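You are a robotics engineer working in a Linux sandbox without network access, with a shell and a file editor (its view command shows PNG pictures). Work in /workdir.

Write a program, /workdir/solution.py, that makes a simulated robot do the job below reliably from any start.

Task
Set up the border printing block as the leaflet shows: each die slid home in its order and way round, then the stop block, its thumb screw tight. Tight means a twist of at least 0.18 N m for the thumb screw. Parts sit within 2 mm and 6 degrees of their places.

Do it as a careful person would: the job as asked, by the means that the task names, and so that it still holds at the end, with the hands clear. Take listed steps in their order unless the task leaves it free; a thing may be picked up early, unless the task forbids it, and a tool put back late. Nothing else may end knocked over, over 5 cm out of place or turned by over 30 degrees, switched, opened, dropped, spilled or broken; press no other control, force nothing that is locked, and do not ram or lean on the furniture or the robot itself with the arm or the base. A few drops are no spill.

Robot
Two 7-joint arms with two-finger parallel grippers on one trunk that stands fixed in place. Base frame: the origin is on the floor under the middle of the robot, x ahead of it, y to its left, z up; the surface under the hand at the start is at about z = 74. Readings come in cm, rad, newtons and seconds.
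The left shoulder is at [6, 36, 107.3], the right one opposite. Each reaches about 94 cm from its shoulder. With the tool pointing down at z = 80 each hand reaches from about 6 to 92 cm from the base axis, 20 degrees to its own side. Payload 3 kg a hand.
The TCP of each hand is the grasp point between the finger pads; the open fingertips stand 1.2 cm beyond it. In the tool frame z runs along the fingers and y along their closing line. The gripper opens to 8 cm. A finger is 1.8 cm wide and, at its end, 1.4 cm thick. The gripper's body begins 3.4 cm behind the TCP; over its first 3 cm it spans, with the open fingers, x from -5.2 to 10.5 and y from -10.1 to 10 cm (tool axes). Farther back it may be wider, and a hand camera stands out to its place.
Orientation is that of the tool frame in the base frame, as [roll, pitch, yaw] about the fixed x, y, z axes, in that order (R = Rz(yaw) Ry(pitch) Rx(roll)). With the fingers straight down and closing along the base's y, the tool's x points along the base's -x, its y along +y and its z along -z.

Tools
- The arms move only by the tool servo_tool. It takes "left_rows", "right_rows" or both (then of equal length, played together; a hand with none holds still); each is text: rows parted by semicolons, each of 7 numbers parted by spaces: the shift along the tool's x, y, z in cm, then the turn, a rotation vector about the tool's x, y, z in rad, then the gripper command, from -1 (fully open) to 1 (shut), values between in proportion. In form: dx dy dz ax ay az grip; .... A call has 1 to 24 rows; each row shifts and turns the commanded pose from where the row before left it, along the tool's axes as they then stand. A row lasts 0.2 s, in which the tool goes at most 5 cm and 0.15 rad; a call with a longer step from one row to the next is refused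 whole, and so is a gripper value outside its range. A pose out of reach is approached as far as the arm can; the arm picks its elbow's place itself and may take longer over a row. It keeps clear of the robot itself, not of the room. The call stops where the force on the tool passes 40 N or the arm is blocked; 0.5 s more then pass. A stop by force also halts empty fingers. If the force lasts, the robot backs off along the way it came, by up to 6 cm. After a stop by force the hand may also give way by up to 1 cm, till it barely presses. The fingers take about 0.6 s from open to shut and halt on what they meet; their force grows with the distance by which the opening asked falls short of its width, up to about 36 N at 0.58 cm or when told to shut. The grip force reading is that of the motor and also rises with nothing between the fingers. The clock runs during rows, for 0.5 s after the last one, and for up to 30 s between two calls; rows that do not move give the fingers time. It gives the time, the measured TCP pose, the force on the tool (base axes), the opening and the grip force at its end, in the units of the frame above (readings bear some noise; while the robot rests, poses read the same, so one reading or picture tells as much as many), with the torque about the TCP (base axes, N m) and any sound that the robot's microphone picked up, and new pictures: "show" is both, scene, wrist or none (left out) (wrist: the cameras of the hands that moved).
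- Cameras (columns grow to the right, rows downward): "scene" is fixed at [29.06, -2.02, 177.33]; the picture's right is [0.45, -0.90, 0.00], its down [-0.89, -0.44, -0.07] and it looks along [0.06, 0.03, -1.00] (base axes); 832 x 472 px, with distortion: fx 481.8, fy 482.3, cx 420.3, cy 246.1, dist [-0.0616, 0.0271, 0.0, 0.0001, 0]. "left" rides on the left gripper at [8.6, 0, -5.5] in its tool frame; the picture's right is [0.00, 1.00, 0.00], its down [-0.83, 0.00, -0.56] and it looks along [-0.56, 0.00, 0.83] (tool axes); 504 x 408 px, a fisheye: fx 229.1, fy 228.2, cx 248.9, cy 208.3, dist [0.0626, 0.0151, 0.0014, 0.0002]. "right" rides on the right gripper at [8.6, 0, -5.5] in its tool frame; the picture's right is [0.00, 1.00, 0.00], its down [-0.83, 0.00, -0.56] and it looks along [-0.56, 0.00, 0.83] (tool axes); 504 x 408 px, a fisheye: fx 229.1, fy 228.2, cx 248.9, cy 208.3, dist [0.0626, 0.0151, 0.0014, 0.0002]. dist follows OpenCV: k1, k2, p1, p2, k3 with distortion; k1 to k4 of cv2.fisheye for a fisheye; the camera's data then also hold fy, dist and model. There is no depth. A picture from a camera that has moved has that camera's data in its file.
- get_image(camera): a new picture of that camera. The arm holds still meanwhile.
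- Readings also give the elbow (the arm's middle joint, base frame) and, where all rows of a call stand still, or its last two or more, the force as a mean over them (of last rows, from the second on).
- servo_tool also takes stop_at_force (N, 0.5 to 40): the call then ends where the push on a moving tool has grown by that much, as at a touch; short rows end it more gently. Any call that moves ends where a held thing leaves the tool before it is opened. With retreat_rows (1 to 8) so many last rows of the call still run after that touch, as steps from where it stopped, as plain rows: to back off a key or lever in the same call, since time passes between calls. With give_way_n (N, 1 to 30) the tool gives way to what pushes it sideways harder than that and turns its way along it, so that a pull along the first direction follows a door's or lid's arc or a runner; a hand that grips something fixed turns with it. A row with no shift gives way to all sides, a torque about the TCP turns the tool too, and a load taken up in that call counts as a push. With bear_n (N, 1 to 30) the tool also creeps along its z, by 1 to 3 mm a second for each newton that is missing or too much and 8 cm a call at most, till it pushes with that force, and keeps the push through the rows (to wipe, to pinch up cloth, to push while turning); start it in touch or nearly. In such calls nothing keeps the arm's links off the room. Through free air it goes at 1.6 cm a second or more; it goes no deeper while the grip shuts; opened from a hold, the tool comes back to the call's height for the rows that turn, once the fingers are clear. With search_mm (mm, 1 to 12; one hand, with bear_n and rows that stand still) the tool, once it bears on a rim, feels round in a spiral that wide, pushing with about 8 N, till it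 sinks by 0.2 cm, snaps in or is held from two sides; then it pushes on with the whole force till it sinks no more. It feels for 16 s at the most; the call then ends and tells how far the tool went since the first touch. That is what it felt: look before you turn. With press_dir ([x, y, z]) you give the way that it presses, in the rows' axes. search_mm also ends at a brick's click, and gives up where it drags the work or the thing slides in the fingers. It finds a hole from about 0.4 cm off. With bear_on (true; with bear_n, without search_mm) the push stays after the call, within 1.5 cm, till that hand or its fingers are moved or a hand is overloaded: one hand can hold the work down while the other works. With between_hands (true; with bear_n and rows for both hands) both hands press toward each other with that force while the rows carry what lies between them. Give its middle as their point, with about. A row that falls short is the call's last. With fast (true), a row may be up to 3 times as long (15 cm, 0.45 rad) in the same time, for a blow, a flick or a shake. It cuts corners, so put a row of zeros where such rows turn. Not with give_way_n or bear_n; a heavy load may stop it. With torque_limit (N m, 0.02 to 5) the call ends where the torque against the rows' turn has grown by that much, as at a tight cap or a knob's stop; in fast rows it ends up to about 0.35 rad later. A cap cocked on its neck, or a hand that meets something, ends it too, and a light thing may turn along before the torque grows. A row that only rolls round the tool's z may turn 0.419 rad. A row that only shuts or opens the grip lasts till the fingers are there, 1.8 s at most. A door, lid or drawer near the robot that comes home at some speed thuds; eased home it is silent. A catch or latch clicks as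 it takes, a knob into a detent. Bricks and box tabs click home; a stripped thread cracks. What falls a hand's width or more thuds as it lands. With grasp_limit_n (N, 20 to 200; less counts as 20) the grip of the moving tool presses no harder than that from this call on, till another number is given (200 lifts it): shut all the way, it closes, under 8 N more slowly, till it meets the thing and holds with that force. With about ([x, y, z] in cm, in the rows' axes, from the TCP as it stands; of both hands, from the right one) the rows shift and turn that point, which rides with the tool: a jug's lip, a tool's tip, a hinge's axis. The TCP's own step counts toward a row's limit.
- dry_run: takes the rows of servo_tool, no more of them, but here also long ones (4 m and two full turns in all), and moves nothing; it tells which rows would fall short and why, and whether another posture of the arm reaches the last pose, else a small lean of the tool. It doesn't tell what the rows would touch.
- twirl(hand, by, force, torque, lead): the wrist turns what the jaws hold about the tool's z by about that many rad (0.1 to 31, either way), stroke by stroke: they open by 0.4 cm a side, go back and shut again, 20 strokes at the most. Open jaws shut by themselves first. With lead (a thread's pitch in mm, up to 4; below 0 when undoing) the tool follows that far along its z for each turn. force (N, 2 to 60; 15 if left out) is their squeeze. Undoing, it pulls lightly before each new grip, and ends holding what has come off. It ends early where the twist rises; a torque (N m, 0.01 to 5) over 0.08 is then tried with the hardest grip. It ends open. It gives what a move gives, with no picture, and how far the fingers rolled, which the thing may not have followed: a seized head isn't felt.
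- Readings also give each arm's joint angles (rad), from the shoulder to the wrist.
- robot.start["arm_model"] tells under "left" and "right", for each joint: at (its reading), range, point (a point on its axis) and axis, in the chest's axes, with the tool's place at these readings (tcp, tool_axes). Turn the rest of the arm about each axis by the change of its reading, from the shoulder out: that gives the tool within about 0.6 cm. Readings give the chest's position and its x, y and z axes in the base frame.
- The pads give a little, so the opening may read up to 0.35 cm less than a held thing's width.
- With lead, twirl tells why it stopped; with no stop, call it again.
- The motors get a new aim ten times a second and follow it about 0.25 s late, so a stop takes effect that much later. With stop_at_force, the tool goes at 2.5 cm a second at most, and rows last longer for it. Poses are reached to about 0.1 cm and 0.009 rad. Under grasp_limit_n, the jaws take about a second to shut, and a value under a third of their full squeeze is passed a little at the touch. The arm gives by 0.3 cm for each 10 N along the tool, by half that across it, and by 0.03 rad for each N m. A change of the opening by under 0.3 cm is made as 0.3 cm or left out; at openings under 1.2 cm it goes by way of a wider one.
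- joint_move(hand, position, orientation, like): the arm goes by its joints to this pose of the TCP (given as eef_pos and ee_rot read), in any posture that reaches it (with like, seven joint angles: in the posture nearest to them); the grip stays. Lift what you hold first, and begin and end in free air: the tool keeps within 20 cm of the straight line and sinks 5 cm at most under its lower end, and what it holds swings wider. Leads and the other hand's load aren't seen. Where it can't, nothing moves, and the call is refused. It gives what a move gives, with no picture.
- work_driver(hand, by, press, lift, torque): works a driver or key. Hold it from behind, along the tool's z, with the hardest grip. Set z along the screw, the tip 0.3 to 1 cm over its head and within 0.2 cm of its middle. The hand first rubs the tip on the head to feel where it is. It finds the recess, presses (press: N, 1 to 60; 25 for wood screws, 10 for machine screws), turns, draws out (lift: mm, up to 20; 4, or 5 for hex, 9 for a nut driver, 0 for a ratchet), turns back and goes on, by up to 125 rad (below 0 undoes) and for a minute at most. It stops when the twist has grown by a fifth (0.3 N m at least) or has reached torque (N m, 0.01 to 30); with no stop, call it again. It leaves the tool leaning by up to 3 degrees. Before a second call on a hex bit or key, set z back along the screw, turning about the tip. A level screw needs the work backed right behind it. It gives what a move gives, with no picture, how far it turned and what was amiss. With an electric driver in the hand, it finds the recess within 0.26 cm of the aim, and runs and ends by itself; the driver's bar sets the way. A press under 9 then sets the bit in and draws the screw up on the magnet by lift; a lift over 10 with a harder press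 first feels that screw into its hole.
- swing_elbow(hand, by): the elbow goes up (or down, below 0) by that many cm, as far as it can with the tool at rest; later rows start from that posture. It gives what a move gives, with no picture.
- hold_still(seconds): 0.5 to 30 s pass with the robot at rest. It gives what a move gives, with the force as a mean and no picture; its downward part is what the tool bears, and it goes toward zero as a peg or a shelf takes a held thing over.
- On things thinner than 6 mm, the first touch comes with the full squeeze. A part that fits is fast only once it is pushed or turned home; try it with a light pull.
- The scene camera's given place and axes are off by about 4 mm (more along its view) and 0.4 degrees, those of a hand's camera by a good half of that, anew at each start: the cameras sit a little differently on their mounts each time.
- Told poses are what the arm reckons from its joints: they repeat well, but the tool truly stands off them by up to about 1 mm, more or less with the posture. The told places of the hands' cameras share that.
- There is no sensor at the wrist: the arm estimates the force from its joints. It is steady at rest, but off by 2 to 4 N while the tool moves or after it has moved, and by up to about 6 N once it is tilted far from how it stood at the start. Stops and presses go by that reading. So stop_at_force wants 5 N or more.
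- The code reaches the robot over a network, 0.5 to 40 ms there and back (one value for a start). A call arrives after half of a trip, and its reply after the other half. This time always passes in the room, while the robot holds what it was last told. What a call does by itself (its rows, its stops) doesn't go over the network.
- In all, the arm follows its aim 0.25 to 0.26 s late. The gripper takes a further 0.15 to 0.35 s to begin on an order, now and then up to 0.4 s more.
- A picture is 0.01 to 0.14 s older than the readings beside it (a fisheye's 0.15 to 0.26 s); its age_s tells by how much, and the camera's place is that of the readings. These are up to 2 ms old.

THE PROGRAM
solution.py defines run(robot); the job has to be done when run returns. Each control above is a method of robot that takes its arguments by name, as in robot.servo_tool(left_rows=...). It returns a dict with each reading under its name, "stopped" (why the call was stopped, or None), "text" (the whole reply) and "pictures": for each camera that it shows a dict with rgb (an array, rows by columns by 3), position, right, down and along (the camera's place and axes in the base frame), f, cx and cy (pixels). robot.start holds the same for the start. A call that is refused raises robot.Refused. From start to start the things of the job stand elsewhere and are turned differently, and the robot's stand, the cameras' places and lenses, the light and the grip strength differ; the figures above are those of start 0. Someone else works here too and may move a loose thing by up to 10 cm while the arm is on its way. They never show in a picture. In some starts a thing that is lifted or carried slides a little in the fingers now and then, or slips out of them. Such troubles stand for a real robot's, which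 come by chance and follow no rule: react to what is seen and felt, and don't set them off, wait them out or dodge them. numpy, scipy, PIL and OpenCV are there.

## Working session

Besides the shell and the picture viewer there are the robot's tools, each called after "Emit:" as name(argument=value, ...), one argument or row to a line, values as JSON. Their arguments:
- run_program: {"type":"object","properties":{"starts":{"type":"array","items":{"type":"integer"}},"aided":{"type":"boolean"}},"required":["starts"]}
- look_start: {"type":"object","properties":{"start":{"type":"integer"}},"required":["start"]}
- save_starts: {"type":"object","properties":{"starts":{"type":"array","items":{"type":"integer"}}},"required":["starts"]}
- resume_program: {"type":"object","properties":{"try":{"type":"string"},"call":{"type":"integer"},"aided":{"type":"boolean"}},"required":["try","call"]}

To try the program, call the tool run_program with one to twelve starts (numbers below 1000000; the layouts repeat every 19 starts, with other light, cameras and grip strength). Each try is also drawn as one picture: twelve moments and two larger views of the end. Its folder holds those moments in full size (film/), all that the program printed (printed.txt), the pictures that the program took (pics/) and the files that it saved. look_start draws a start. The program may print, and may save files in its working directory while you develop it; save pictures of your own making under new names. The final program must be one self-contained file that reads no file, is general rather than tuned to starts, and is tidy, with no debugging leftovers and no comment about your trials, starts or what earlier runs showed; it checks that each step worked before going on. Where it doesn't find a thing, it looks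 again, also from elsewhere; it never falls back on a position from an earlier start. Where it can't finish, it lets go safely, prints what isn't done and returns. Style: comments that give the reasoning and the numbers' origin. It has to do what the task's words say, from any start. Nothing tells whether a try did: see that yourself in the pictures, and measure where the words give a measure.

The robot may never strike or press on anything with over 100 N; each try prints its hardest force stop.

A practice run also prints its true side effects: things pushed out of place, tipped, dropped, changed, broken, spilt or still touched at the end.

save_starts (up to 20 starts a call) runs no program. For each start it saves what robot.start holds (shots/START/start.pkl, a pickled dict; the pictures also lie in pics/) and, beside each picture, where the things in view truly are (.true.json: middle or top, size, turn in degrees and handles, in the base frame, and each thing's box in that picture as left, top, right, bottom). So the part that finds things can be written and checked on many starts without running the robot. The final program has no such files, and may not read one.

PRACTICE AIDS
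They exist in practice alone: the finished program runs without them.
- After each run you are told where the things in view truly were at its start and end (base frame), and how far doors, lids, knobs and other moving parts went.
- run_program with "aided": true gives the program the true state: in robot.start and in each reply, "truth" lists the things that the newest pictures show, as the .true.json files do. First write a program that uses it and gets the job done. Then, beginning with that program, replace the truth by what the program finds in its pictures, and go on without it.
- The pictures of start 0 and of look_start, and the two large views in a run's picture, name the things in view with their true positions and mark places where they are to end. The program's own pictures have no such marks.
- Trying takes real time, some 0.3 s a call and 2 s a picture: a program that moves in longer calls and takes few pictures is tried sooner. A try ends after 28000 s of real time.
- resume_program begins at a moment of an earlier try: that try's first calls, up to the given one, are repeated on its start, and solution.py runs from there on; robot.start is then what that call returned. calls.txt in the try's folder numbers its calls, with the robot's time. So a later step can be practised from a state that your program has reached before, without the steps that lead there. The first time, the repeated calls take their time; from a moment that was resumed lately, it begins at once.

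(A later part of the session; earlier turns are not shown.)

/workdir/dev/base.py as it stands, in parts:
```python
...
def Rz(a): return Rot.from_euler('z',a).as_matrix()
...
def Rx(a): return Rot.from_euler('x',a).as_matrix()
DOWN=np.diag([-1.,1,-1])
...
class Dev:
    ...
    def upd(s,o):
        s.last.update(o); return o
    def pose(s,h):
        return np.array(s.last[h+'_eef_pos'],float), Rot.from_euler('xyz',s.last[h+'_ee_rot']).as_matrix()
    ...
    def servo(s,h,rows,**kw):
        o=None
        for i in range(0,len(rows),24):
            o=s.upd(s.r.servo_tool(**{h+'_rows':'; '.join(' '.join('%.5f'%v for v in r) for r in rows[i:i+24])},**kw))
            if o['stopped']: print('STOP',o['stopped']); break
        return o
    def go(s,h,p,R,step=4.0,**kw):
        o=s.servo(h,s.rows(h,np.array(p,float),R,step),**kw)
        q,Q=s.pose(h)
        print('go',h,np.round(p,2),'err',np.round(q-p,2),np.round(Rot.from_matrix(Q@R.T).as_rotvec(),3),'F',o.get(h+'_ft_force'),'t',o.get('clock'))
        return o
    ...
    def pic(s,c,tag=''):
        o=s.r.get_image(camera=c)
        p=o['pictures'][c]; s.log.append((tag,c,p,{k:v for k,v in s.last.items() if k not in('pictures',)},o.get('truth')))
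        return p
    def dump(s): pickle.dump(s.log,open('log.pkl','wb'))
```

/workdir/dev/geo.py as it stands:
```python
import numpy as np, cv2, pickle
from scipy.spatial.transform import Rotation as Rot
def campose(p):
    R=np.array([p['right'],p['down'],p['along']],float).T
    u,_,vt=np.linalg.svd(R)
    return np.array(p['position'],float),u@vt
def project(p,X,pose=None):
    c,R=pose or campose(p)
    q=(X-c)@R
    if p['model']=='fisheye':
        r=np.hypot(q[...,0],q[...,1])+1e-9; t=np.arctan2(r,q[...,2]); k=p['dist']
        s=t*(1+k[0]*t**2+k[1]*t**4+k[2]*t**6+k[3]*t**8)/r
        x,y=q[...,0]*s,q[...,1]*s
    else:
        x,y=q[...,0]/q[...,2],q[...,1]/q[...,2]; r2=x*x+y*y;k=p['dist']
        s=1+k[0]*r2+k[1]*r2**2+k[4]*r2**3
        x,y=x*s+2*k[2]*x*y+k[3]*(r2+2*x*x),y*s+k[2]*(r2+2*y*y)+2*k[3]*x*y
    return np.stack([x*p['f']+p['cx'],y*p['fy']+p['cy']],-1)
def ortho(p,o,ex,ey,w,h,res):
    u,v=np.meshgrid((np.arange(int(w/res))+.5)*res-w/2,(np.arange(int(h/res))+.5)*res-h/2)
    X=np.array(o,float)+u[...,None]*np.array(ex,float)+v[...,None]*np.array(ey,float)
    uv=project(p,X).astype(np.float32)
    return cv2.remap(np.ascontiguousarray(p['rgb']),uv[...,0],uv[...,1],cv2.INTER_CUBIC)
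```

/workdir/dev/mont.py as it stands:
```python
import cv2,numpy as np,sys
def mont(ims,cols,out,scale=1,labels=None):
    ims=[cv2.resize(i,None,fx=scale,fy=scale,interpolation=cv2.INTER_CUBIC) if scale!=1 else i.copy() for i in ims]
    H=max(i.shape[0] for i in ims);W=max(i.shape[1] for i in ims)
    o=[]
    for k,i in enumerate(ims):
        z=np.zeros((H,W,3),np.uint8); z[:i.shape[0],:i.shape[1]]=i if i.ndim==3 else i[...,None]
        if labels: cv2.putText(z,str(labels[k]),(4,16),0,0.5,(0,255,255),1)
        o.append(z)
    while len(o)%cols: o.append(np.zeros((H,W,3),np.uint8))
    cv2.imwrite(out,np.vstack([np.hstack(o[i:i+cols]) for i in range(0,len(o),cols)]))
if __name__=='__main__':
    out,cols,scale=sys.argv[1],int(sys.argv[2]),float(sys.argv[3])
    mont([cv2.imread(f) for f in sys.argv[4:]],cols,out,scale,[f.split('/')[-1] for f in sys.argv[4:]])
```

```bash
cd /workdir; grep -v '^left_\|^chest\|^right_joint\|^right_elb' runs/004_start0/printed.txt | head -75 | cut -c1-900;  python3 - <<'EOF'
import pickle,sys,cv2,json
sys.path.insert(0,'dev')
from mont import mont
L=pickle.load(open('runs/004_start0/log.pkl','rb'))
print([l[0] for l in L])
ims=[l[2]['rgb'][::-1,::-1,::-1] for l in L]
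mont([ims[i] for i in (0,2,4,5,7,9,10,14,15)],3,'pics/a.png',1.1)
EOF
```

```text
go left [ 45  35 100] err [-0.02 -0.05 -0.04] [-0.002 -0.005 -0.002] F [0.5, 1.0, 0.6] t 2.0
go right [ 48.3 -21.5  86. ] err [-0.07  0.03  0.  ] [-0.002 -0.001 -0.002] F [-1.2, 1.2, 0.0] t 3.9
a [ 48.23 -21.47  86.  ] [-0.002 -0.001 -0.683] F [-1.2, 1.2, 0.0] T [-0.22, -0.08, 0.12] w 7.99 0.0 t 3.9 None
still [ 48.24 -21.47  86.01] [-0.004 -0.001 -0.681] F [-1.0, 0.9, -0.2] T [-0.2, -0.07, 0.1] w 7.99 0.1 t 4.8 None
still [ 48.24 -21.48  86.01] [-0.004 -0.001 -0.681] F [-0.9, 0.8, -0.2] T [-0.19, -0.07, 0.1] w 7.99 0.1 t 5.7 None
still [ 48.23 -21.47  86.01] [-0.004 -0.001 -0.681] F [-1.0, 0.9, -0.2] T [-0.2, -0.08, 0.11] w 7.99 0.1 t 6.6 None
dy 0.02 [ 48.24 -21.48  86.01] [-0.004 -0.001 -0.681] F [-0.9, 0.9, -0.2] T [-0.2, -0.06, 0.1] w 7.99 0.0 t 7.3 None
dy 0.02 [ 48.23 -21.47  86.01] [-0.004 -0.001 -0.681] F [-0.9, 0.9, -0.2] T [-0.2, -0.07, 0.1] w 7.99 0.1 t 8.0 None
dy 0.05 [ 48.32 -21.42  86.02] [-0.004 -0.001 -0.681] F [-1.6, 1.0, -0.4] T [-0.19, -0.19, 0.08] w 7.99 0.0 t 8.7 None
dy 0.05 [ 48.32 -21.42  86.03] [-0.004 -0.001 -0.681] F [-1.6, 1.0, -0.3] T [-0.2, -0.18, 0.07] w 7.99 0.0 t 9.4 None
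dy -0.05 [ 48.33 -21.42  86.03] [-0.004 -0.001 -0.681] F [-1.6, 1.0, -0.3] T [-0.2, -0.17, 0.08] w 7.99 0.1 t 10.1 None
dy -0.05 [ 48.32 -21.42  86.03] [-0.004 -0.001 -0.681] F [-1.7, 1.1, -0.2] T [-0.2, -0.19, 0.08] w 7.99 0.0 t 10.8 None
dy 0.10 [ 48.32 -21.42  86.03] [-0.004 -0.001 -0.681] F [-1.7, 1.1, -0.4] T [-0.2, -0.19, 0.08] w 7.99 0.1 t 11.5 None
dy 0.10 [ 48.41 -21.36  86.  ] [-0.004 -0.001 -0.681] F [-1.4, 1.0, -0.4] T [-0.24, -0.16, 0.08] w 7.99 0.0 t 12.2 None
dy -0.10 [ 48.41 -21.37  86.01] [-0.004 -0.001 -0.681] F [-1.5, 0.9, -0.4] T [-0.23, -0.17, 0.07] w 7.99 0.1 t 12.9 None
dy -0.10 [ 48.35 -21.42  86.  ] [-0.002 -0.001 -0.681] F [-1.6, 0.8, 0.5] T [-0.18, -0.14, 0.07] w 7.99 0.1 t 13.6 None
go right [ 48.3 -21.5  86. ] err [-0.02 -0.06  0.  ] [-0.002 -0.001  0.   ] F [-1.6, 1.2, 0.4] t 14.3
go right [ 48.3 -21.5  86. ] err [-0.06  0.03  0.01] [0.004 0.003 0.   ] F [-1.4, 0.8, 0.1] t 15.0
go right [ 48.3 -21.5  86. ] err [0.05 0.   0.04] [ 0.002 -0.006  0.   ] F [-1.4, 1.4, -0.2] t 15.7
{'stopped': None, 'text': 'right hand would fall short: row 2, 3, 5 (row 2: joint 7 at its end (1 is at the shoulder); short by 0.0 cm and 1.047 rad; no clear posture reaches the last pose from here)', 'right hand would fall short': 'row 2, 3, 5 (row 2: joint 7 at its end (1 is at the shoulder); short by 0.0 cm and 1.047 rad; no clear posture reaches the last pose from here)', 'pictures': {}}
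go right [ 48.3 -21.5  77.5] err [-0.02 -0.02 -0.06] [ 0. -0.  0.] F [-1.1, 0.1, -0.8] t 17.4
closed [ 48.29 -21.52  77.46] [ 0.001 -0.    -0.681] F [-1.3, -0.1, -0.6] T [-0.06, -0.1, 0.03] w 2.74 35.9 t 19.6 None
clock: 19.6
right_eef_pos: [48.29, -21.52, 77.46]
right_ee_rot: [3.141, 0.0, 2.461]
right_ft_force: [-1.3, -0.1, -0.6]
right_mean force: [-1.17, 0.03, -0.71]
right_torque: [-0.06, -0.1, 0.03]
right_width: 2.74
right_grip_force: 35.9
right joints allow a turn about the tool's z of: [1.92, -5.411]
closed [ 48.29 -21.52  77.46] [ 0.001 -0.    -0.681] F [-1.3, -0.1, -0.6] T [-0.06, -0.1, 0.03] w 2.74 35.9 t 20.5 None
go right [ 48.3 -21.5  86. ] err [-0.02 -0.03 -0.01] [0.    0.003 0.   ] F [-1.0, 1.2, -1.4] t 21.6
go right [49.5 -6.  90. ] err [ 0.07  0.03 -0.03] [-0.002  0.001  0.005] F [-0.1, 0.5, -0.4] t 23.7
go left [49.5   8.52 93.39] err [-0.01  0.    0.03] [-0.     0.004 -0.002] F [-0.6, 1.5, 0.8] t 27.8
go left [49.5   3.52 93.26] err [ 0.02 -0.06  0.03] [ 0.001 -0.003  0.001] F [-0.9, 1.8, 1.1] t 29.6
go right [49.5 -6.  90. ] err [0.03 0.04 0.  ] [-0.002  0.001  0.845] F [-0.8, 0.3, -1.0] t 32.9
go left [ 45  35 100] err [-0.09  0.06  0.09] [-0.001 -0.     0.002] F [-0.4, 1.9, 1.1] t 37.0
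go right [49.5 -7.  81. ] err [-0.12 -0.02 -0.04] [ 0.005 -0.002  0.003] F [-1.1, 0.0, -0.7] t 38.8
go right [49.5 -7.  79.6] err [ 0.05 -0.02  0.  ] [ 0.002 -0.001  0.003] F [-1.0, 0.9, -0.7] t 40.4
above [49.54 -7.02 79.61] [ 2.000e-03  1.000e-03 -1.568e+00] F [-0.9, 0.9, -0.9] T [-0.19, -0.09, 0.09] w 2.74 35.9 t 41.3 None
STOP stopped in row 6 (right hand): the force on the tool changed by as much as was asked; the commanded pose now lies on the row's line, as far along as the tool got
touch [49.55 -7.02 78.86] [ 2.000e-03  1.000e-03 -1.568e+00] F [-0.6, 0.6, -0.2] T [-0.14, -0.1, 0.05] w 2.74 36.1 t 43.0 stopped in row 6 (right hand): the force on the tool changed by as much as was asked; the commanded pose now lies on the row's line, as far along as the tool got
clock: 43.0
right_eef_
still [49.55 -7.02 78.86] [ 2.000e-03  1.000e-03 -1.568e+00] F [-0.8, 0.6, -0.1] T [-0.15, -0.1, 0.05] w 2.74 35.8 t 43.9 None
slide [49.5  -2.04 78.86] [ 2.000e-03  1.000e-03 -1.568e+00] F [0.0, 0.4, 0.0] T [-0.15, -0.01, -0.01] w 2.74 36.1 t 46.5 None
slide [49.52  3.01 78.85] [ 2.000e-03  1.000e-03 -1.568e+00] F [-1.6, 0.3, -0.2] T [-0.07, -0.11, 0.03] w 2.74 36.3 t 49.0 None
slide [49.51  7.94 78.86] [ 1.000e-03  2.000e-03 -1.569e+00] F [-1.3, 0.3, 0.1] T [-0.15, -0.24, 0.08] w 2.74 36.0 t 51.5 None
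slide [49.55 13.01 78.86] [ 2.000e-03  1.000e-03 -1.567e+00] F [-2.1, -0.3, -0.6] T [-0.02, -0.26, 0.02] w 2.74 36.2 t 54.0 None
still [49.56 12.98 78.86] [ 2.000e-03  1.000e-03 -1.567e+00] F [-2.1, -0.1, -0.7] T [-0.01, -0.27, 0.03] w 2.74 36.2 t 54.9 None
push [49.51 13.08 78.88] [-1.000e-03  1.000e-03 -1.567e+00] F [-1.9, -0.9, -0.7] T [-0.02, -0.21, 0.07] w 2.74 35.7 t 55.6 None
push [49.56 13.19 78.86] [ 0.    -0.    -1.569] F [-1.1, -1.3, -0.9] T [-0.04, -0.16, 0.05] w 2.74 35.5 t 56.3 None
push [49.52 13.26 78.88] [ 2.000e-03  1.000e-03 -1.568e+00] F [-1.4, -1.4, -1.0] T [-0.01, -0.18, 0.03] w 2.74 35.7 t 57.0 None
push [49.58 13.42 78.86] [ 1.000e-03  2.000e-03 -1.569e+00] F [-2.4, -0.8, -0.2] T [-0.05, -0.18, -0.02] w 2.74 36.2 t 57.7 None
back [49.56 13.02 78.9 ] [ 2.000e-03  1.000e-03 -1.568e+00] F [-0.7, 0.5, -0.9] T [-0.16, 0.04, 0.01] w 2.74 36.6 t 58.4 None
open [49.56 13.02 78.91] [ 1.000e-03  2.000e-03 -1.576e+00] F [-0.9, 0.9, -0.7] T [-0.18, 0.06, -0.02] w 5.24 0.1 t 59.5 None
go right [49.56 13.02 82.91] err [ 0.04  0.   -0.06] [-0.005 -0.     0.002] F [-1.7, 1.3, -1.2] t 60.2
go right [49.5 -6.  90. ] err [ 0.02 -0.03 -0.06] [ 0.005 -0.002  0.005] F [-1.1, 1.3, -1.0] t 63.9
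g-0.5 [49.53 -6.02 89.93] [ 4.000e-03  1.000e-03 -1.566e+00] F [-1.0, 0.8, -1.3] T [-0.02, -0.03, -0.06] w 5.99 0.0 t 65.9 None
g0.0 [49.53 -6.02 89.93] [ 4.000e-03  1.000e-03 -1.566e+00] F [-1.0, 0.8, -1.4] T [-0.01, -0.04, -0.05] w 4.0 0.1 t 68.0 None
g0.5 [49.53 -6.02 89.93] [ 4.000e-03  1.000e-03 -1.566e+00] F [-1.0, 0.8, -1.4] T [-0.01, -0.04, -0.06] w 2.0 0.0 t 69.8 None
g1.0 [49.53 -6.02 89.93] [ 4.000e-03  1.000e-03 -1.566e+00] F [-1.0, 0.8, -1.3] T [-0.01, -0.04, -0.06] w 0.0 28.1 t 71.6 None
go right [49.5 -6.  90. ] err [ 0.02 -0.01  0.03] [ 0.003 -0.002 -0.004] F [-1.1, 0.5, -0.8] t 72.8
go left [49.5   1.52 94.21] err [0.08 0.46 0.12] [ 0.001 -0.005 -0.004] F [-3.0, 13.8, 6.8] t 75.9
go right [49.5 -6.  90. ] err [-0.84  0.57 -0.23] [-0.013 -0.023  0.328] F [-28.0, -1.1, -5.0] t 78.5
go right [49.5 -6.  90. ] err [-0.83  0.56 -0.26] [-0.025 -0.023  1.026] F [-28.3, -1.1, -4.4] t 80.2
['pregrasp', 'grasp', 'held', 'side', 'side', 'side', 'above bay', 'above bay', 'in bay', 'home', 'after', 'fingers', 'fingers', 'fingers', 'fingers', 'pads', 'pads', 'pads']
```

View /workdir/pics/a.png

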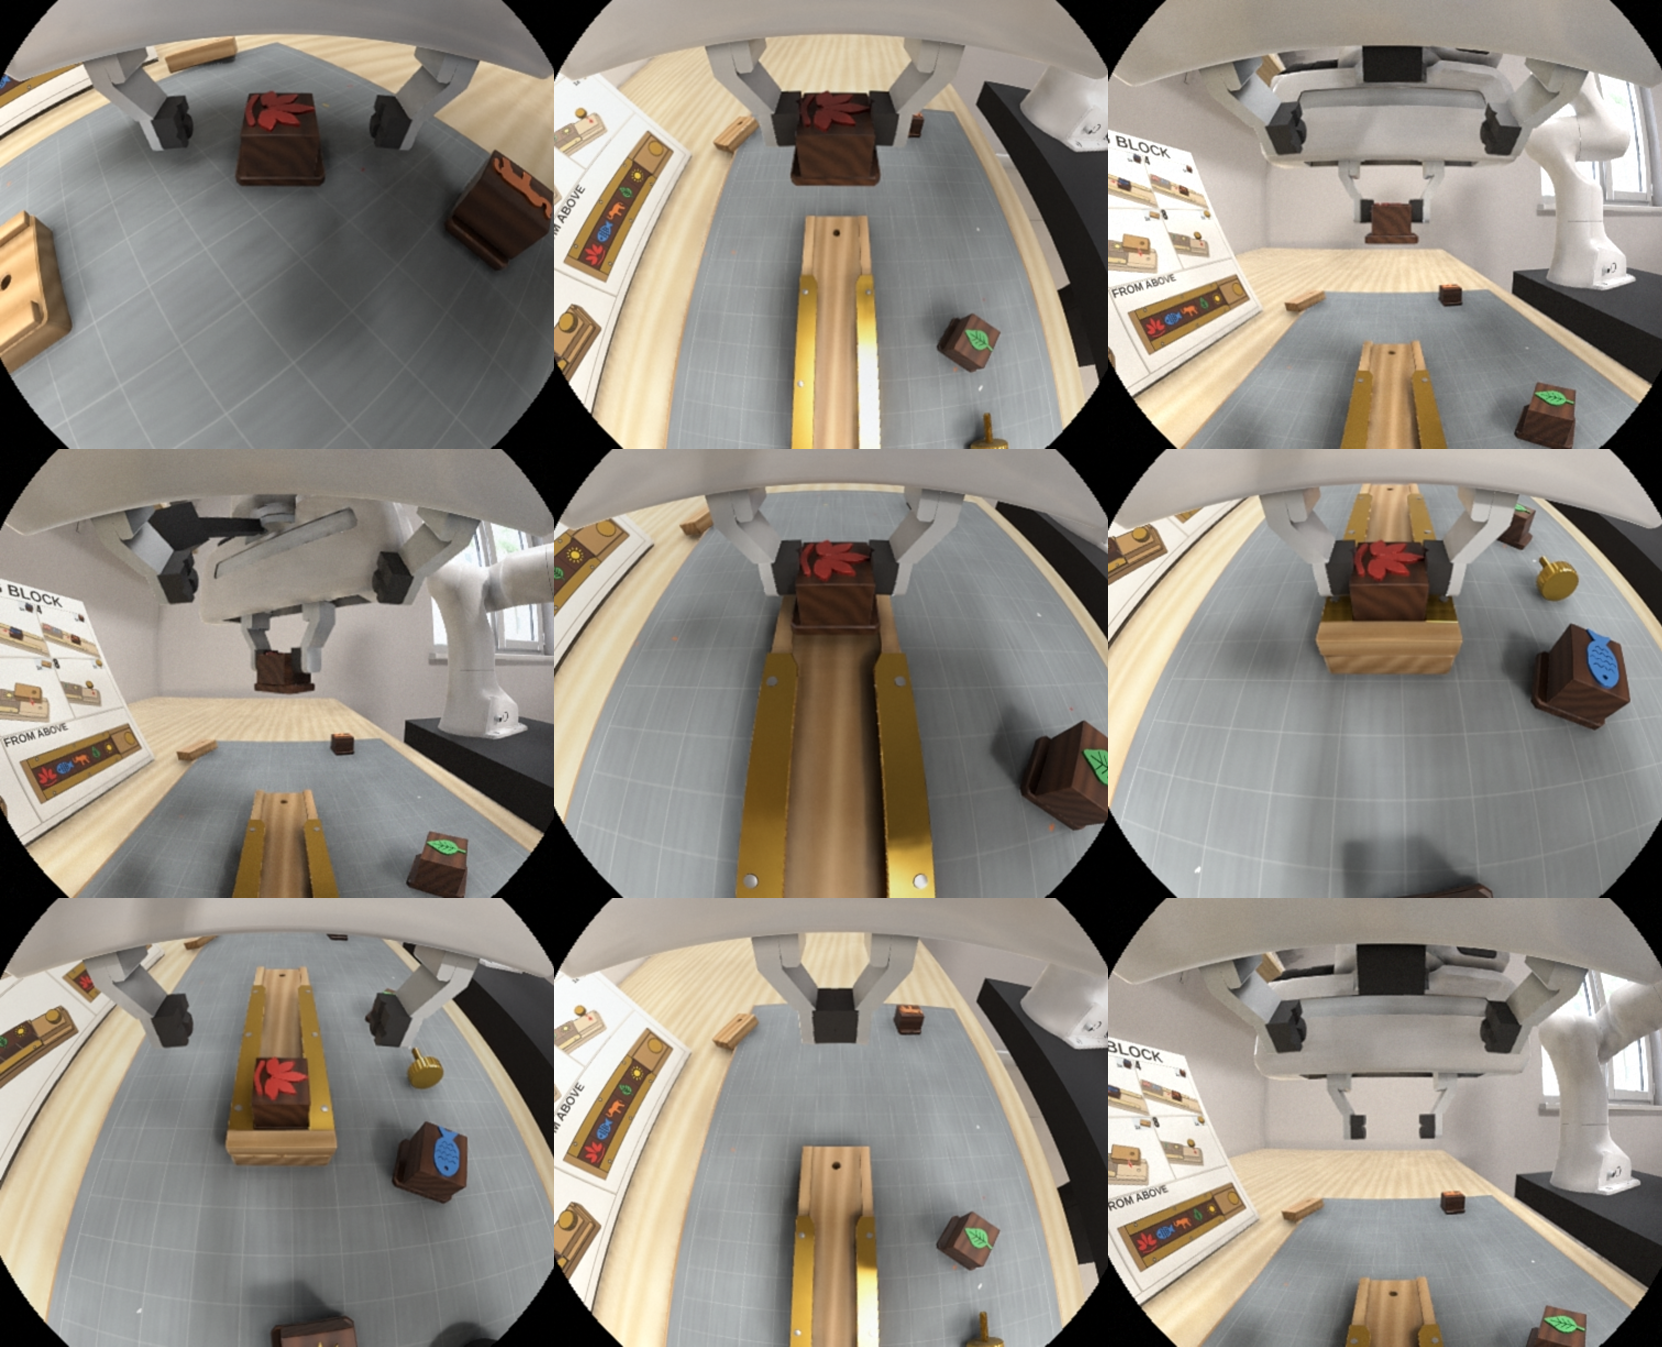

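```bash
cd /workdir; python3 - <<'EOF'
import pickle,sys,cv2,json
sys.path.insert(0,'dev')
from mont import mont
from geo import *
L=pickle.load(open('runs/004_start0/log.pkl','rb'))
def grid(im,w,h,res,st=1):
    im=np.ascontiguousarray(im[...,::-1])
    for x in range(-int(w/2),int(w/2)+1,st):
        u=int((x+w/2)/res); cv2.line(im,(u,0),(u,8),(0,0,255),1); cv2.putText(im,str(x),(u-4,20),0,.35,(0,0,255),1)
    for y in range(-int(h/2),int(h/2)+1,st):
        v=int((y+h/2)/res); cv2.line(im,(0,v),(8,v),(0,0,255),1); cv2.putText(im,str(y),(10,v+4),0,.35,(0,0,255),1)
    return im
def tool(l,h='right'):
    return np.array(l[3][h+'_eef_pos']),Rot.from_euler('xyz',l[3][h+'_ee_rot']).as_matrix()
def corr(l):
    p=dict(l[2]); c,R=campose(p)
    e=np.array([ 0.3292,0.0711,-0.2392,-0.0023,0.002,0.001] if l[1]=='left' else [0.0059,-0.1794,-0.0316,0.0007,0.0059,0.0022])
    p['position']=c+R@e[:3]; R=R@Rot.from_rotvec(e[3:]).as_matrix(); p['right'],p['down'],p['along']=R.T
    return p
out=[]
for i,x,w,h in ((14,.9,9,9),(13,.9,9,9),(4,1.6,9,9),(15,.9,9,9)):
    t,R=tool(L[i]); out.append(grid(ortho(corr(L[i]),t+R[:,0]*x,R[:,1],R[:,2],w,h,.02),w,h,.02))
t,R=tool(L[0]); out.append(grid(ortho(corr(L[0]),t+R[:,0]*.9+R[:,1]*4,R[:,1],R[:,2],4.5,4.5,.01),4.5,4.5,.01))
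t,R=tool(L[16]); out.append(cv2.resize(L[16][2]['rgb'][::-1,::-1,::-1][140:260,190:310],(450,450),interpolation=cv2.INTER_CUBIC))
mont(out,3,'pics/a.png')
EOF
```

```text
(no output)
```

View /workdir/pics/a.png

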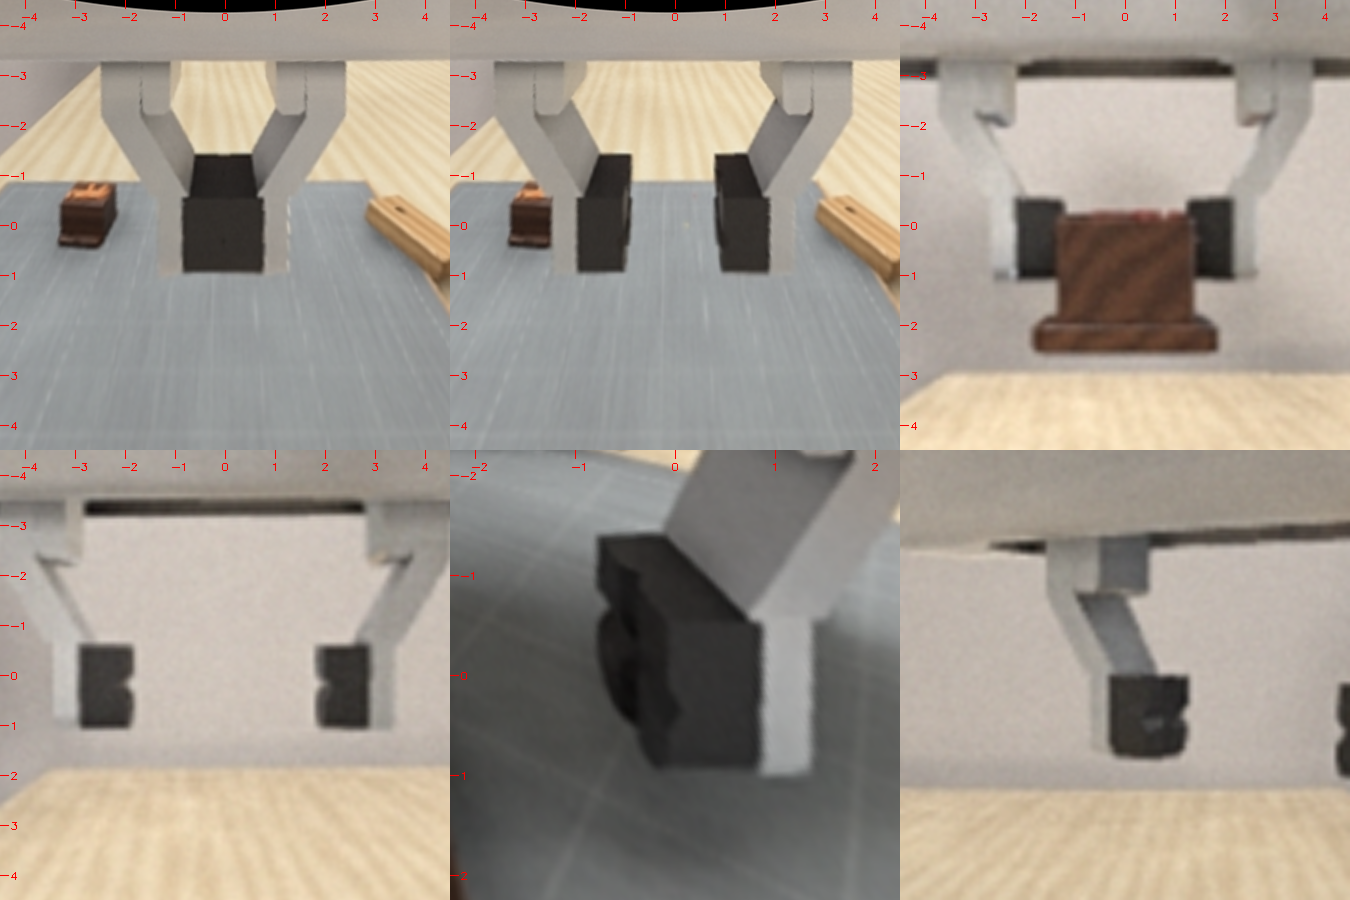

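```bash
cd /workdir; cat > dev/ex3.py <<'EOF'
def run(robot):
    d=Dev(robot)
    def still(h,n=2,**k): return d.servo(h,[[0]*6+[d.grip[h]]]*n,**k)
    def rep(h,tag):
        p,R=d.pose(h); L=d.last
        print(tag,p.round(2),Rot.from_matrix(R@DOWN.T).as_rotvec().round(3),'F',L[h+'_ft_force'],'T',L[h+'_torque'],'w',L[h+'_width'],L[h+'_grip_force'],'t',L['clock'],L['stopped'])
    def T(a): return Rz(np.radians(a))@DOWN
    def say(o): print('   ',{k:v for k,v in o.items() if k not in('text','pictures','truth') and 'joint' not in k and 'elbow' not in k and 'chest' not in k})
    def grip(h,w): d.grip[h]=1-w/4; still(h,1); rep(h,'grip')
    h='right'
    d.go('left',[45,35,100],DOWN)
    B=Rot.from_euler('ZYX',[-121.1,-7.6,-11.3],degrees=True).as_matrix(); c=np.array([63.3,-25,75.5])
    R=B@Rz(np.pi)@DOWN
    d.go(h,c+B[:,2]*7,R); d.go(h,c+B[:,2]*.95,R,step=1.5); still(h); d.pic(h,'stop pre')
    grip(h,0); d.go(h,c+[0,0,8],R)
    d.go(h,[49.5,1-8.35,80],T(90)); d.go(h,[49.5,1-8.35,78.6],T(90)); still(h); d.pic(h,'stop held')
    d.servo(h,[[0,0,.2,0,0,0,1]]*8,stop_at_force=6); rep(h,'touch')
    grip(h,5); d.go(h,d.pose(h)[0]+[0,0,4],T(90)); grip(h,8); d.pic(h,'stop placed')
    d.go(h,[49,-25,92],T(90))
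    h='left'; s=np.array([38.6,8.4,76.1])
    # shank points to -y; camera on the tip's side
    R=T(90)
    d.go(h,s+[0,-.9,8],T(0)); d.go(h,s+[0,-.9,6],R); grip(h,3); d.pic(h,'screw look')
    d.go(h,s+[0,-.9,.25],R,step=1.5); still(h); d.pic(h,'screw pre'); grip(h,0); d.pic(h,'screw grip')
    d.go(h,s+[0,-.9,10],R); 
    RA=Rx(-np.pi/4)@T(-90); RB=Rx(np.pi/4)@T(90); X=-RA[:,0]; print(X,RB[:,2])
    m=np.array([40,0,85.])
    d.go(h,m+[0,3,2],T(0)); d.go(h,m-X*.9-RA[:,2]*.25,RA); still(h); d.pic(h,'screw shown')
    h='right'
    d.go(h,m+X*9,RB); grip(h,5); d.pic(h,'taker far'); d.go(h,m+X*4.5,RB); still(h);d.pic(h,'taker near'); d.pic('left','giver near')
    d.go(h,m+X*1.9,RB,step=.7); still(h); d.pic(h,'taker at'); d.pic('left','giver at'); d.pic('scene','hand over')
    grip(h,0); rep('left','left'); grip('left',3); d.pic('left','released')
    d.go('left',m-X*.9-RA[:,2]*6,RA); d.pic('left','released');  d.pic(h,'taken')
    d.go('left',[49.5,16,88],T(-90)); grip('left',8)
    d.go('left',[49.5,11,80],T(-90)); d.go('left',[49.5,11,76.5],T(-90),step=1.5); grip('left',0); d.pic('left','hold')
    d.go(h,[49.5,1-9.76,86],T(90))
    d.go(h,[49.5,1-9.76,77.7+3.5+.6],T(90)); still(h); d.pic(h,'over hole')
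    o=d.servo(h,[[0,0,.2,0,0,0,1]]*14,stop_at_force=6); rep(h,'touch'); d.pic(h,'touch')
    o=d.servo(h,[[0,0,0,0,0,0,1]]*3,bear_n=10,search_mm=4); say(o); rep(h,'search'); d.pic(h,'searched')
    for i in range(6):
        o=d.upd(robot.twirl(hand=h,by=12.5,force=15,torque=.25,lead=1.0)); say(o); d.grip[h]=1-d.last[h+'_width']/4; d.pic(h,'twirl')
        if 'tight' in o['text'] or 'twist' in o['text']: break
    d.dump()
EOF
cat dev/base.py dev/ex3.py > solution.py
```

```text
(no output)
```

Emit:
run_program(
  starts=[0],
)

```text
start 0: the program ran to its end; ended at 241 s after 71 calls; force stops 0; side effects: bb holder is still touched; picture: runs/005_start0/film.png
truly, at the start (base frame, cm): lotus die middle [48.3, -21.5, 76.2], turned 141.0 degrees; fish die middle [40.9, 16.7, 76.2], turned -114.0 degrees; elephant die middle [39.7, -26.4, 76.2], turned 4.0 degrees; leaf die middle [39.2, 1.3, 76.2], turned -129.0 degrees; sun die middle [48.0, 25.8, 76.2], turned 96.0 degrees; stop block middle [63.3, -25.0, 75.5], turned -121.0 degrees; thumb screw middle [38.6, 8.4, 76.1], turned -86.0 degrees; printing block leaflet middle [80.4, -2.1, 87.3], turned -93.0 degrees; die holder middle [49.5, 1.0, 76.0], turned -90.0 degrees; grey project board middle [46.5, 1.0, 74.4], turned -90.0 degrees; screw rest middle [39.5, 29.0, 75.7], turned -90.0 degrees
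truly, at the end (base frame, cm): lotus die middle [48.3, -21.5, 76.2], turned 141.0 degrees; fish die middle [40.9, 16.7, 76.2], turned -114.0 degrees; leaf die middle [39.2, 1.3, 76.2], turned -129.0 degrees; sun die middle [48.0, 25.8, 76.2], turned 96.0 degrees; stop block middle [49.5, -7.6, 77.0], turned -91.0 degrees; thumb screw middle [49.5, -9.0, 77.1], turned 85.0 degrees; die holder middle [49.5, 0.8, 76.0], turned -90.0 degrees; grey project board middle [46.5, 1.0, 74.4], turned -90.0 degrees; printing block leaflet middle [80.4, -2.1, 87.3], turned -93.0 degrees
-9.04 79.67] [ 1.000e-03 -2.000e-03  1.571e+00] F [-0.7, 0.4, 3.1] T [-0.13, 0.09, -0.07] w 2.47 35.7 t 67.1 stopped in row 3 (right hand): it sank and bears again, or is held from two sides; the commanded pose is now the measured one
    {'stopped': None, 'clock': 120.9, 'left_eef_pos': [49.52, 10.78, 76.46], 'left_ee_rot': [3.142, -0.002, 1.567], 'left_ft_force': [-0.4, 2.0, 0.7], 'left_mean force': [-0.34, 1.98, 0.32], 'left_torque': [-0.26, 0.02, -0.06], 'left_width': 5.6, 'left_grip_force': 35.8, 'right_eef_pos': [49.48, -9.05, 79.46], 'right_ee_rot': [-3.138, 0.005, -1.506], 'right_ft_force': [-1.2, 0.3, -0.8], 'right_mean force': [-1.23, 0.22, -0.77], 'right_torque': [-0.04, -0.03, 0.04], 'right_width': 3.91, 'right_grip_force': 0.1, 'fingers rolled': 12.497, 'strokes': 5}
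    {'stopped': None, 'clock': 173.2, 'left_eef_pos': [49.51, 10.77, 76.46], 'left_ee_rot': [3.142, -0.002, 1.567], 'left_ft_force': [-0.5, 1.8, -0.4], 'left_mean force': [-0.3, 1.71, -0.31], 'left_torque': [-0.17, 0.0, -0.11], 'left_width': 5.6, 'left_grip_force': 36.0, 'right_eef_pos': [49.46, -9.11, 79.24], 'right_ee_rot': [-3.133, 0.011, -1.456], 'right_ft_force': [-2.3, 0.6, -0.1], 'right_mean force': [-2.36, 0.56, -0.17], 'right_torque': [-0.13, -0.13, 0.13], 'right_width': 3.91, 'right_grip_force': 0.1, 'fingers rolled': 12.497, 'strokes': 6}
    {'stopped': None, 'clock': 219.1, 'left_eef_pos': [49.52, 10.79, 76.46], 'left_ee_rot': [3.142, -0.004, 1.569], 'left_ft_force': [-0.5, 1.8, -0.3], 'left_mean force': [-0.1, 0.84, -0.37], 'left_torque': [0.13, 0.01, 0.06], 'left_width': 5.6, 'left_grip_force': 36.2, 'right_eef_pos': [49.53, -9.1, 79.04], 'right_ee_rot': [3.124, -0.007, 1.738], 'right_ft_force': [-0.7, 0.9, -0.2], 'right_mean force': [-0.82, 1.63, -0.18], 'right_torque': [-0.24, 0.04, 0.08], 'right_width': 3.89, 'right_grip_force': 0.0, 'fingers rolled': 12.497, 'strokes': 5}
    {'stopped': 'the twist at the wrist rose to the torque asked for', 'clock': 241.0, 'left_eef_pos': [49.51, 10.77, 76.45], 'left_ee_rot': [3.141, -0.003, 1.568], 'left_ft_force': [-0.8, 0.8, 0.0], 'left_mean force': [-0.63, 0.72, 0.1], 'left_torque': [0.04, -0.12, -0.04], 'left_width': 5.6, 'left_grip_force': 35.9, 'right_eef_pos': [49.46, -9.09, 79.03], 'right_ee_rot': [-3.135, 0.009, -1.902], 'right_ft_force': [-1.2, 0.4, -1.1], 'right_mean force': [-1.26, 0.53, -1.15], 'right_torque': [-0.05, 0.0, 0.15], 'right_width': 3.91, 'right_grip_force': 0.0, 'fingers rolled': 0.209, 'strokes': 2}
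```

```bash
cd /workdir; R=$(ls -d runs/*_start0 | tail -1); cut -c1-330 $R/printed.txt | head -48;  python3 - <<EOF
import pickle,sys,cv2,json
sys.path.insert(0,'dev')
from mont import mont
L=pickle.load(open('$R/log.pkl','rb'))
ims=[cv2.resize(l[2]['rgb'][::-1,::-1,::-1][10:290,72:432] if l[1]!='scene' else l[2]['rgb'][80:360,250:610,::-1],(360,280)) for l in L]
mont(ims,5,'pics/a.png',1,[l[0] for l in L])
EOF
```

```text
go left [ 45  35 100] err [ 0.   -0.06  0.05] [-0.002 -0.005 -0.002] F [0.5, 0.7, 1.0] t 1.9
go right [ 64.94 -24.93  82.3 ] err [-0.05  0.01  0.01] [-0.     0.002  0.008] F [-1.5, 1.6, -0.3] t 4.0
go right [ 63.52 -24.99  76.42] err [0.01 0.01 0.05] [-0.     0.    -0.003] F [-1.1, 1.7, 0.4] t 5.5
grip [ 63.53 -25.01  76.49] [0.112 0.222 1.006] F [-0.8, 1.2, 0.2] T [-0.3, -0.05, 0.07] w 3.71 36.0 t 7.8 None
go right [ 63.3 -25.   83.5] err [ 0.01 -0.01 -0.04] [-0.     0.    -0.003] F [-1.7, 1.0, -0.1] t 8.8
go right [49.5  -7.35 80.  ] err [-0.01 -0.01 -0.02] [-0.002 -0.002 -0.   ] F [-0.4, 1.3, -1.7] t 10.5
go right [49.5  -7.35 78.6 ] err [0.01 0.07 0.02] [ 0.  0. -0.] F [-0.8, -0.1, -0.2] t 11.2
STOP stopped in row 5 (right hand): the force on the tool changed by as much as was asked; the commanded pose now lies on the row's line, as far along as the tool got
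touch [49.54 -7.3  77.97] [0.    0.    1.571] F [-1.9, -0.7, 0.5] T [-0.08, -0.09, 0.07] w 3.71 36.0 t 13.7 stopped in row 5 (right hand): the force on the tool changed by as much as was asked; the commanded pose now lies on the row's line, as far along as the tool got
grip [49.54 -7.3  77.96] [0.    0.    1.571] F [-1.5, -0.6, -0.2] T [-0.07, -0.08, 0.08] w 5.0 0.0 t 14.8 None
go right [49.54 -7.3  81.96] err [ 0.05 -0.03 -0.03] [ 0.  0. -0.] F [-0.6, 0.1, -1.7] t 15.6
grip [49.59 -7.33 81.93] [0.    0.    1.571] F [-1.0, 0.4, -0.9] T [-0.07, -0.06, -0.02] w 7.99 0.1 t 16.6 None
go right [ 49 -25  92] err [-0.1   0.03  0.01] [ 0.004 -0.002 -0.   ] F [-0.1, 0.4, -0.7] t 18.4
go left [38.6  7.5 84.1] err [-0.07  0.01 -0.04] [ 0.002 -0.002  0.002] F [0.7, 1.4, 0.3] t 20.7
go left [38.6  7.5 82.1] err [0.07 0.05 0.09] [-0.005  0.002 -0.003] F [0.1, 1.7, 0.2] t 23.6
grip [38.65  7.52 82.19] [-0.003  0.005  1.568] F [-0.1, 1.2, 0.5] T [-0.02, 0.02, -0.05] w 3.02 0.0 t 24.9 None
go left [38.6   7.5  76.35] err [ 0.02  0.   -0.04] [ 0.007  0.002 -0.003] F [-0.3, 1.7, 1.5] t 26.2
grip [38.62  7.49 76.35] [ 0.006 -0.005  1.568] F [-0.1, 1.6, 2.0] T [-0.1, 0.11, 0.09] w 0.41 35.3 t 28.2 None
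go left [38.6  7.5 86.1] err [-0.05  0.1  -0.03] [-0.002 -0.002  0.007] F [-0.5, 1.5, -0.6] t 29.5
[ 2.22044605e-16 -7.07106781e-01  7.07106781e-01] [ 0.          0.70710678 -0.70710678]
go left [40.  3. 87.] err [-0.03 -0.04  0.03] [-0.004  0.002  0.004] F [0.2, 1.6, 0.4] t 32.5
go left [40.    0.81 84.54] err [-0.02 -0.01  0.02] [ 0.001 -0.005 -0.002] F [-0.6, 1.5, 0.5] t 35.8
go right [40.   -6.36 91.36] err [-0.05  0.06  0.03] [ 0.001 -0.009 -0.004] F [-0.9, 1.4, 1.6] t 38.4
grip [39.98 -6.41 91.4 ] [ 0.617 -0.624  1.48 ] F [-0.4, 0.5, 1.1] T [-0.49, -0.04, -0.02] w 5.0 0.1 t 39.5 None
go right [40.   -3.18 88.18] err [-0.04 -0.01 -0.  ] [-0.003 -0.    -0.003] F [-0.5, 1.1, 0.5] t 40.4
go right [40.   -1.34 86.34] err [-0.04 -0.02 -0.02] [-0.003 -0.     0.006] F [-0.5, 1.9, 0.3] t 42.6
grip [39.98 -1.38 86.33] [ 0.613 -0.611  1.489] F [-0.2, 1.7, 0.2] T [-0.41, -0.12, 0.06] w 2.45 36.1 t 45.2 None
left [39.98  0.8  84.56] [-0.608 -0.615 -1.485] F [0.1, 2.4, 0.5] T [-0.04, 0.12, -0.04] w 0.41 36.1 t 45.2 None
grip [39.98  0.8  84.56] [-0.608 -0.615 -1.485] F [0.5, 2.4, 0.9] T [-0.05, 0.12, -0.04] w 3.01 0.0 t 46.3 None
go left [40.    4.88 88.61] err [ 0.03 -0.03 -0.04] [-0.002  0.003 -0.004] F [-0.1, 0.4, 0.1] t 47.2
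go left [49.5 16.  88. ] err [0.01 0.07 0.  ] [0.002 0.006 0.005] F [0.4, 1.9, 0.7] t 49.1
grip [49.52 16.08 88.  ] [-0.002  0.005 -1.569] F [1.1, 1.5, 0.6] T [-0.11, 0.14, 0.04] w 7.99 0.1 t 50.4 None
go left [49.5 11.  80. ] err [-0.02 -0.1   0.06] [ 0.    -0.006  0.002] F [0.9, 0.8, 1.6] t 51.5
go left [49.5 11.  76.5] err [-0.01  0.05 -0.07] [-0.002  0.003 -0.005] F [-0.1, 1.2, 0.3] t 52.6
grip [49.49 11.05 76.43] [-2.000e-03 -1.000e-03 -1.576e+00] F [0.2, 0.6, 0.3] T [0.03, 0.1, 0.11] w 5.6 36.0 t 54.2 None
go right [49.5  -8.76 86.  ] err [-0.04 -0.01 -0.06] [ 0.002  0.004 -0.005] F [-1.3, 1.1, -0.5] t 55.9
go right [49.5  -8.76 81.8 ] err [ 0.07 -0.05  0.07] [-0.005  0.002  0.005] F [-2.2, -0.2, -0.2] t 56.8
STOP stopped in row 13 (right hand): the force on the tool changed by as much as was asked; the commanded pose now lies on the row's line, as far along as the tool got
touch [49.6  -8.81 79.69] [-0.003  0.005  1.575] F [-1.9, 0.7, 0.7] T [-0.09, -0.08, 0.07] w 2.45 36.2 t 60.9 stopped in row 13 (right hand): the force on the tool changed by as much as was asked; the commanded pose now lies on the row's line, as far along as the tool got
STOP stopped in row 3 (right hand): it sank and bears again, or is held from two sides; the commanded pose is now the measured one
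    {'stopped': 'stopped in row 3 (right hand): it sank and bears again, or is held from two sides; the commanded pose is now the measured one', 'clock': 67.1, 'left_eef_pos': [49.51, 10.78, 76.46], 'left_ee_rot': [3.142, -0.002, 1.567], 'left_ft_force': [-0.7, 1.6, 0.3], 'left_mean force': [0.3, 1.44, 0.63], 'left_torque': [-0.
search [49.5  -9.04 79.67] [ 1.000e-03 -2.000e-03  1.571e+00] F [-0.7, 0.4, 3.1] T [-0.13, 0.09, -0.07] w 2.47 35.7 t 67.1 stopped in row 3 (right hand): it sank and bears again, or is held from two sides; the commanded pose is now the measured one
    {'stopped': None, 'clock': 120.9, 'left_eef_pos': [49.52, 10.78, 76.46], 'left_ee_rot': [3.142, -0.002, 1.567], 'left_ft_force': [-0.4, 2.0, 0.7], 'left_mean force': [-0.34, 1.98, 0.32], 'left_torque': [-0.26, 0.02, -0.06], 'left_width': 5.6, 'left_grip_force': 35.8, 'right_eef_pos': [49.48, -9.05, 79.46], 'right_ee_rot': [-
    {'stopped': None, 'clock': 173.2, 'left_eef_pos': [49.51, 10.77, 76.46], 'left_ee_rot': [3.142, -0.002, 1.567], 'left_ft_force': [-0.5, 1.8, -0.4], 'left_mean force': [-0.3, 1.71, -0.31], 'left_torque': [-0.17, 0.0, -0.11], 'left_width': 5.6, 'left_grip_force': 36.0, 'right_eef_pos': [49.46, -9.11, 79.24], 'right_ee_rot': [-
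    {'stopped': None, 'clock': 219.1, 'left_eef_pos': [49.52, 10.79, 76.46], 'left_ee_rot': [3.142, -0.004, 1.569], 'left_ft_force': [-0.5, 1.8, -0.3], 'left_mean force': [-0.1, 0.84, -0.37], 'left_torque': [0.13, 0.01, 0.06], 'left_width': 5.6, 'left_grip_force': 36.2, 'right_eef_pos': [49.53, -9.1, 79.04], 'right_ee_rot': [3.1
    {'stopped': 'the twist at the wrist rose to the torque asked for', 'clock': 241.0, 'left_eef_pos': [49.51, 10.77, 76.45], 'left_ee_rot': [3.141, -0.003, 1.568], 'left_ft_force': [-0.8, 0.8, 0.0], 'left_mean force': [-0.63, 0.72, 0.1], 'left_torque': [0.04, -0.12, -0.04], 'left_width': 5.6, 'left_grip_force': 35.9, 'right_eef
```

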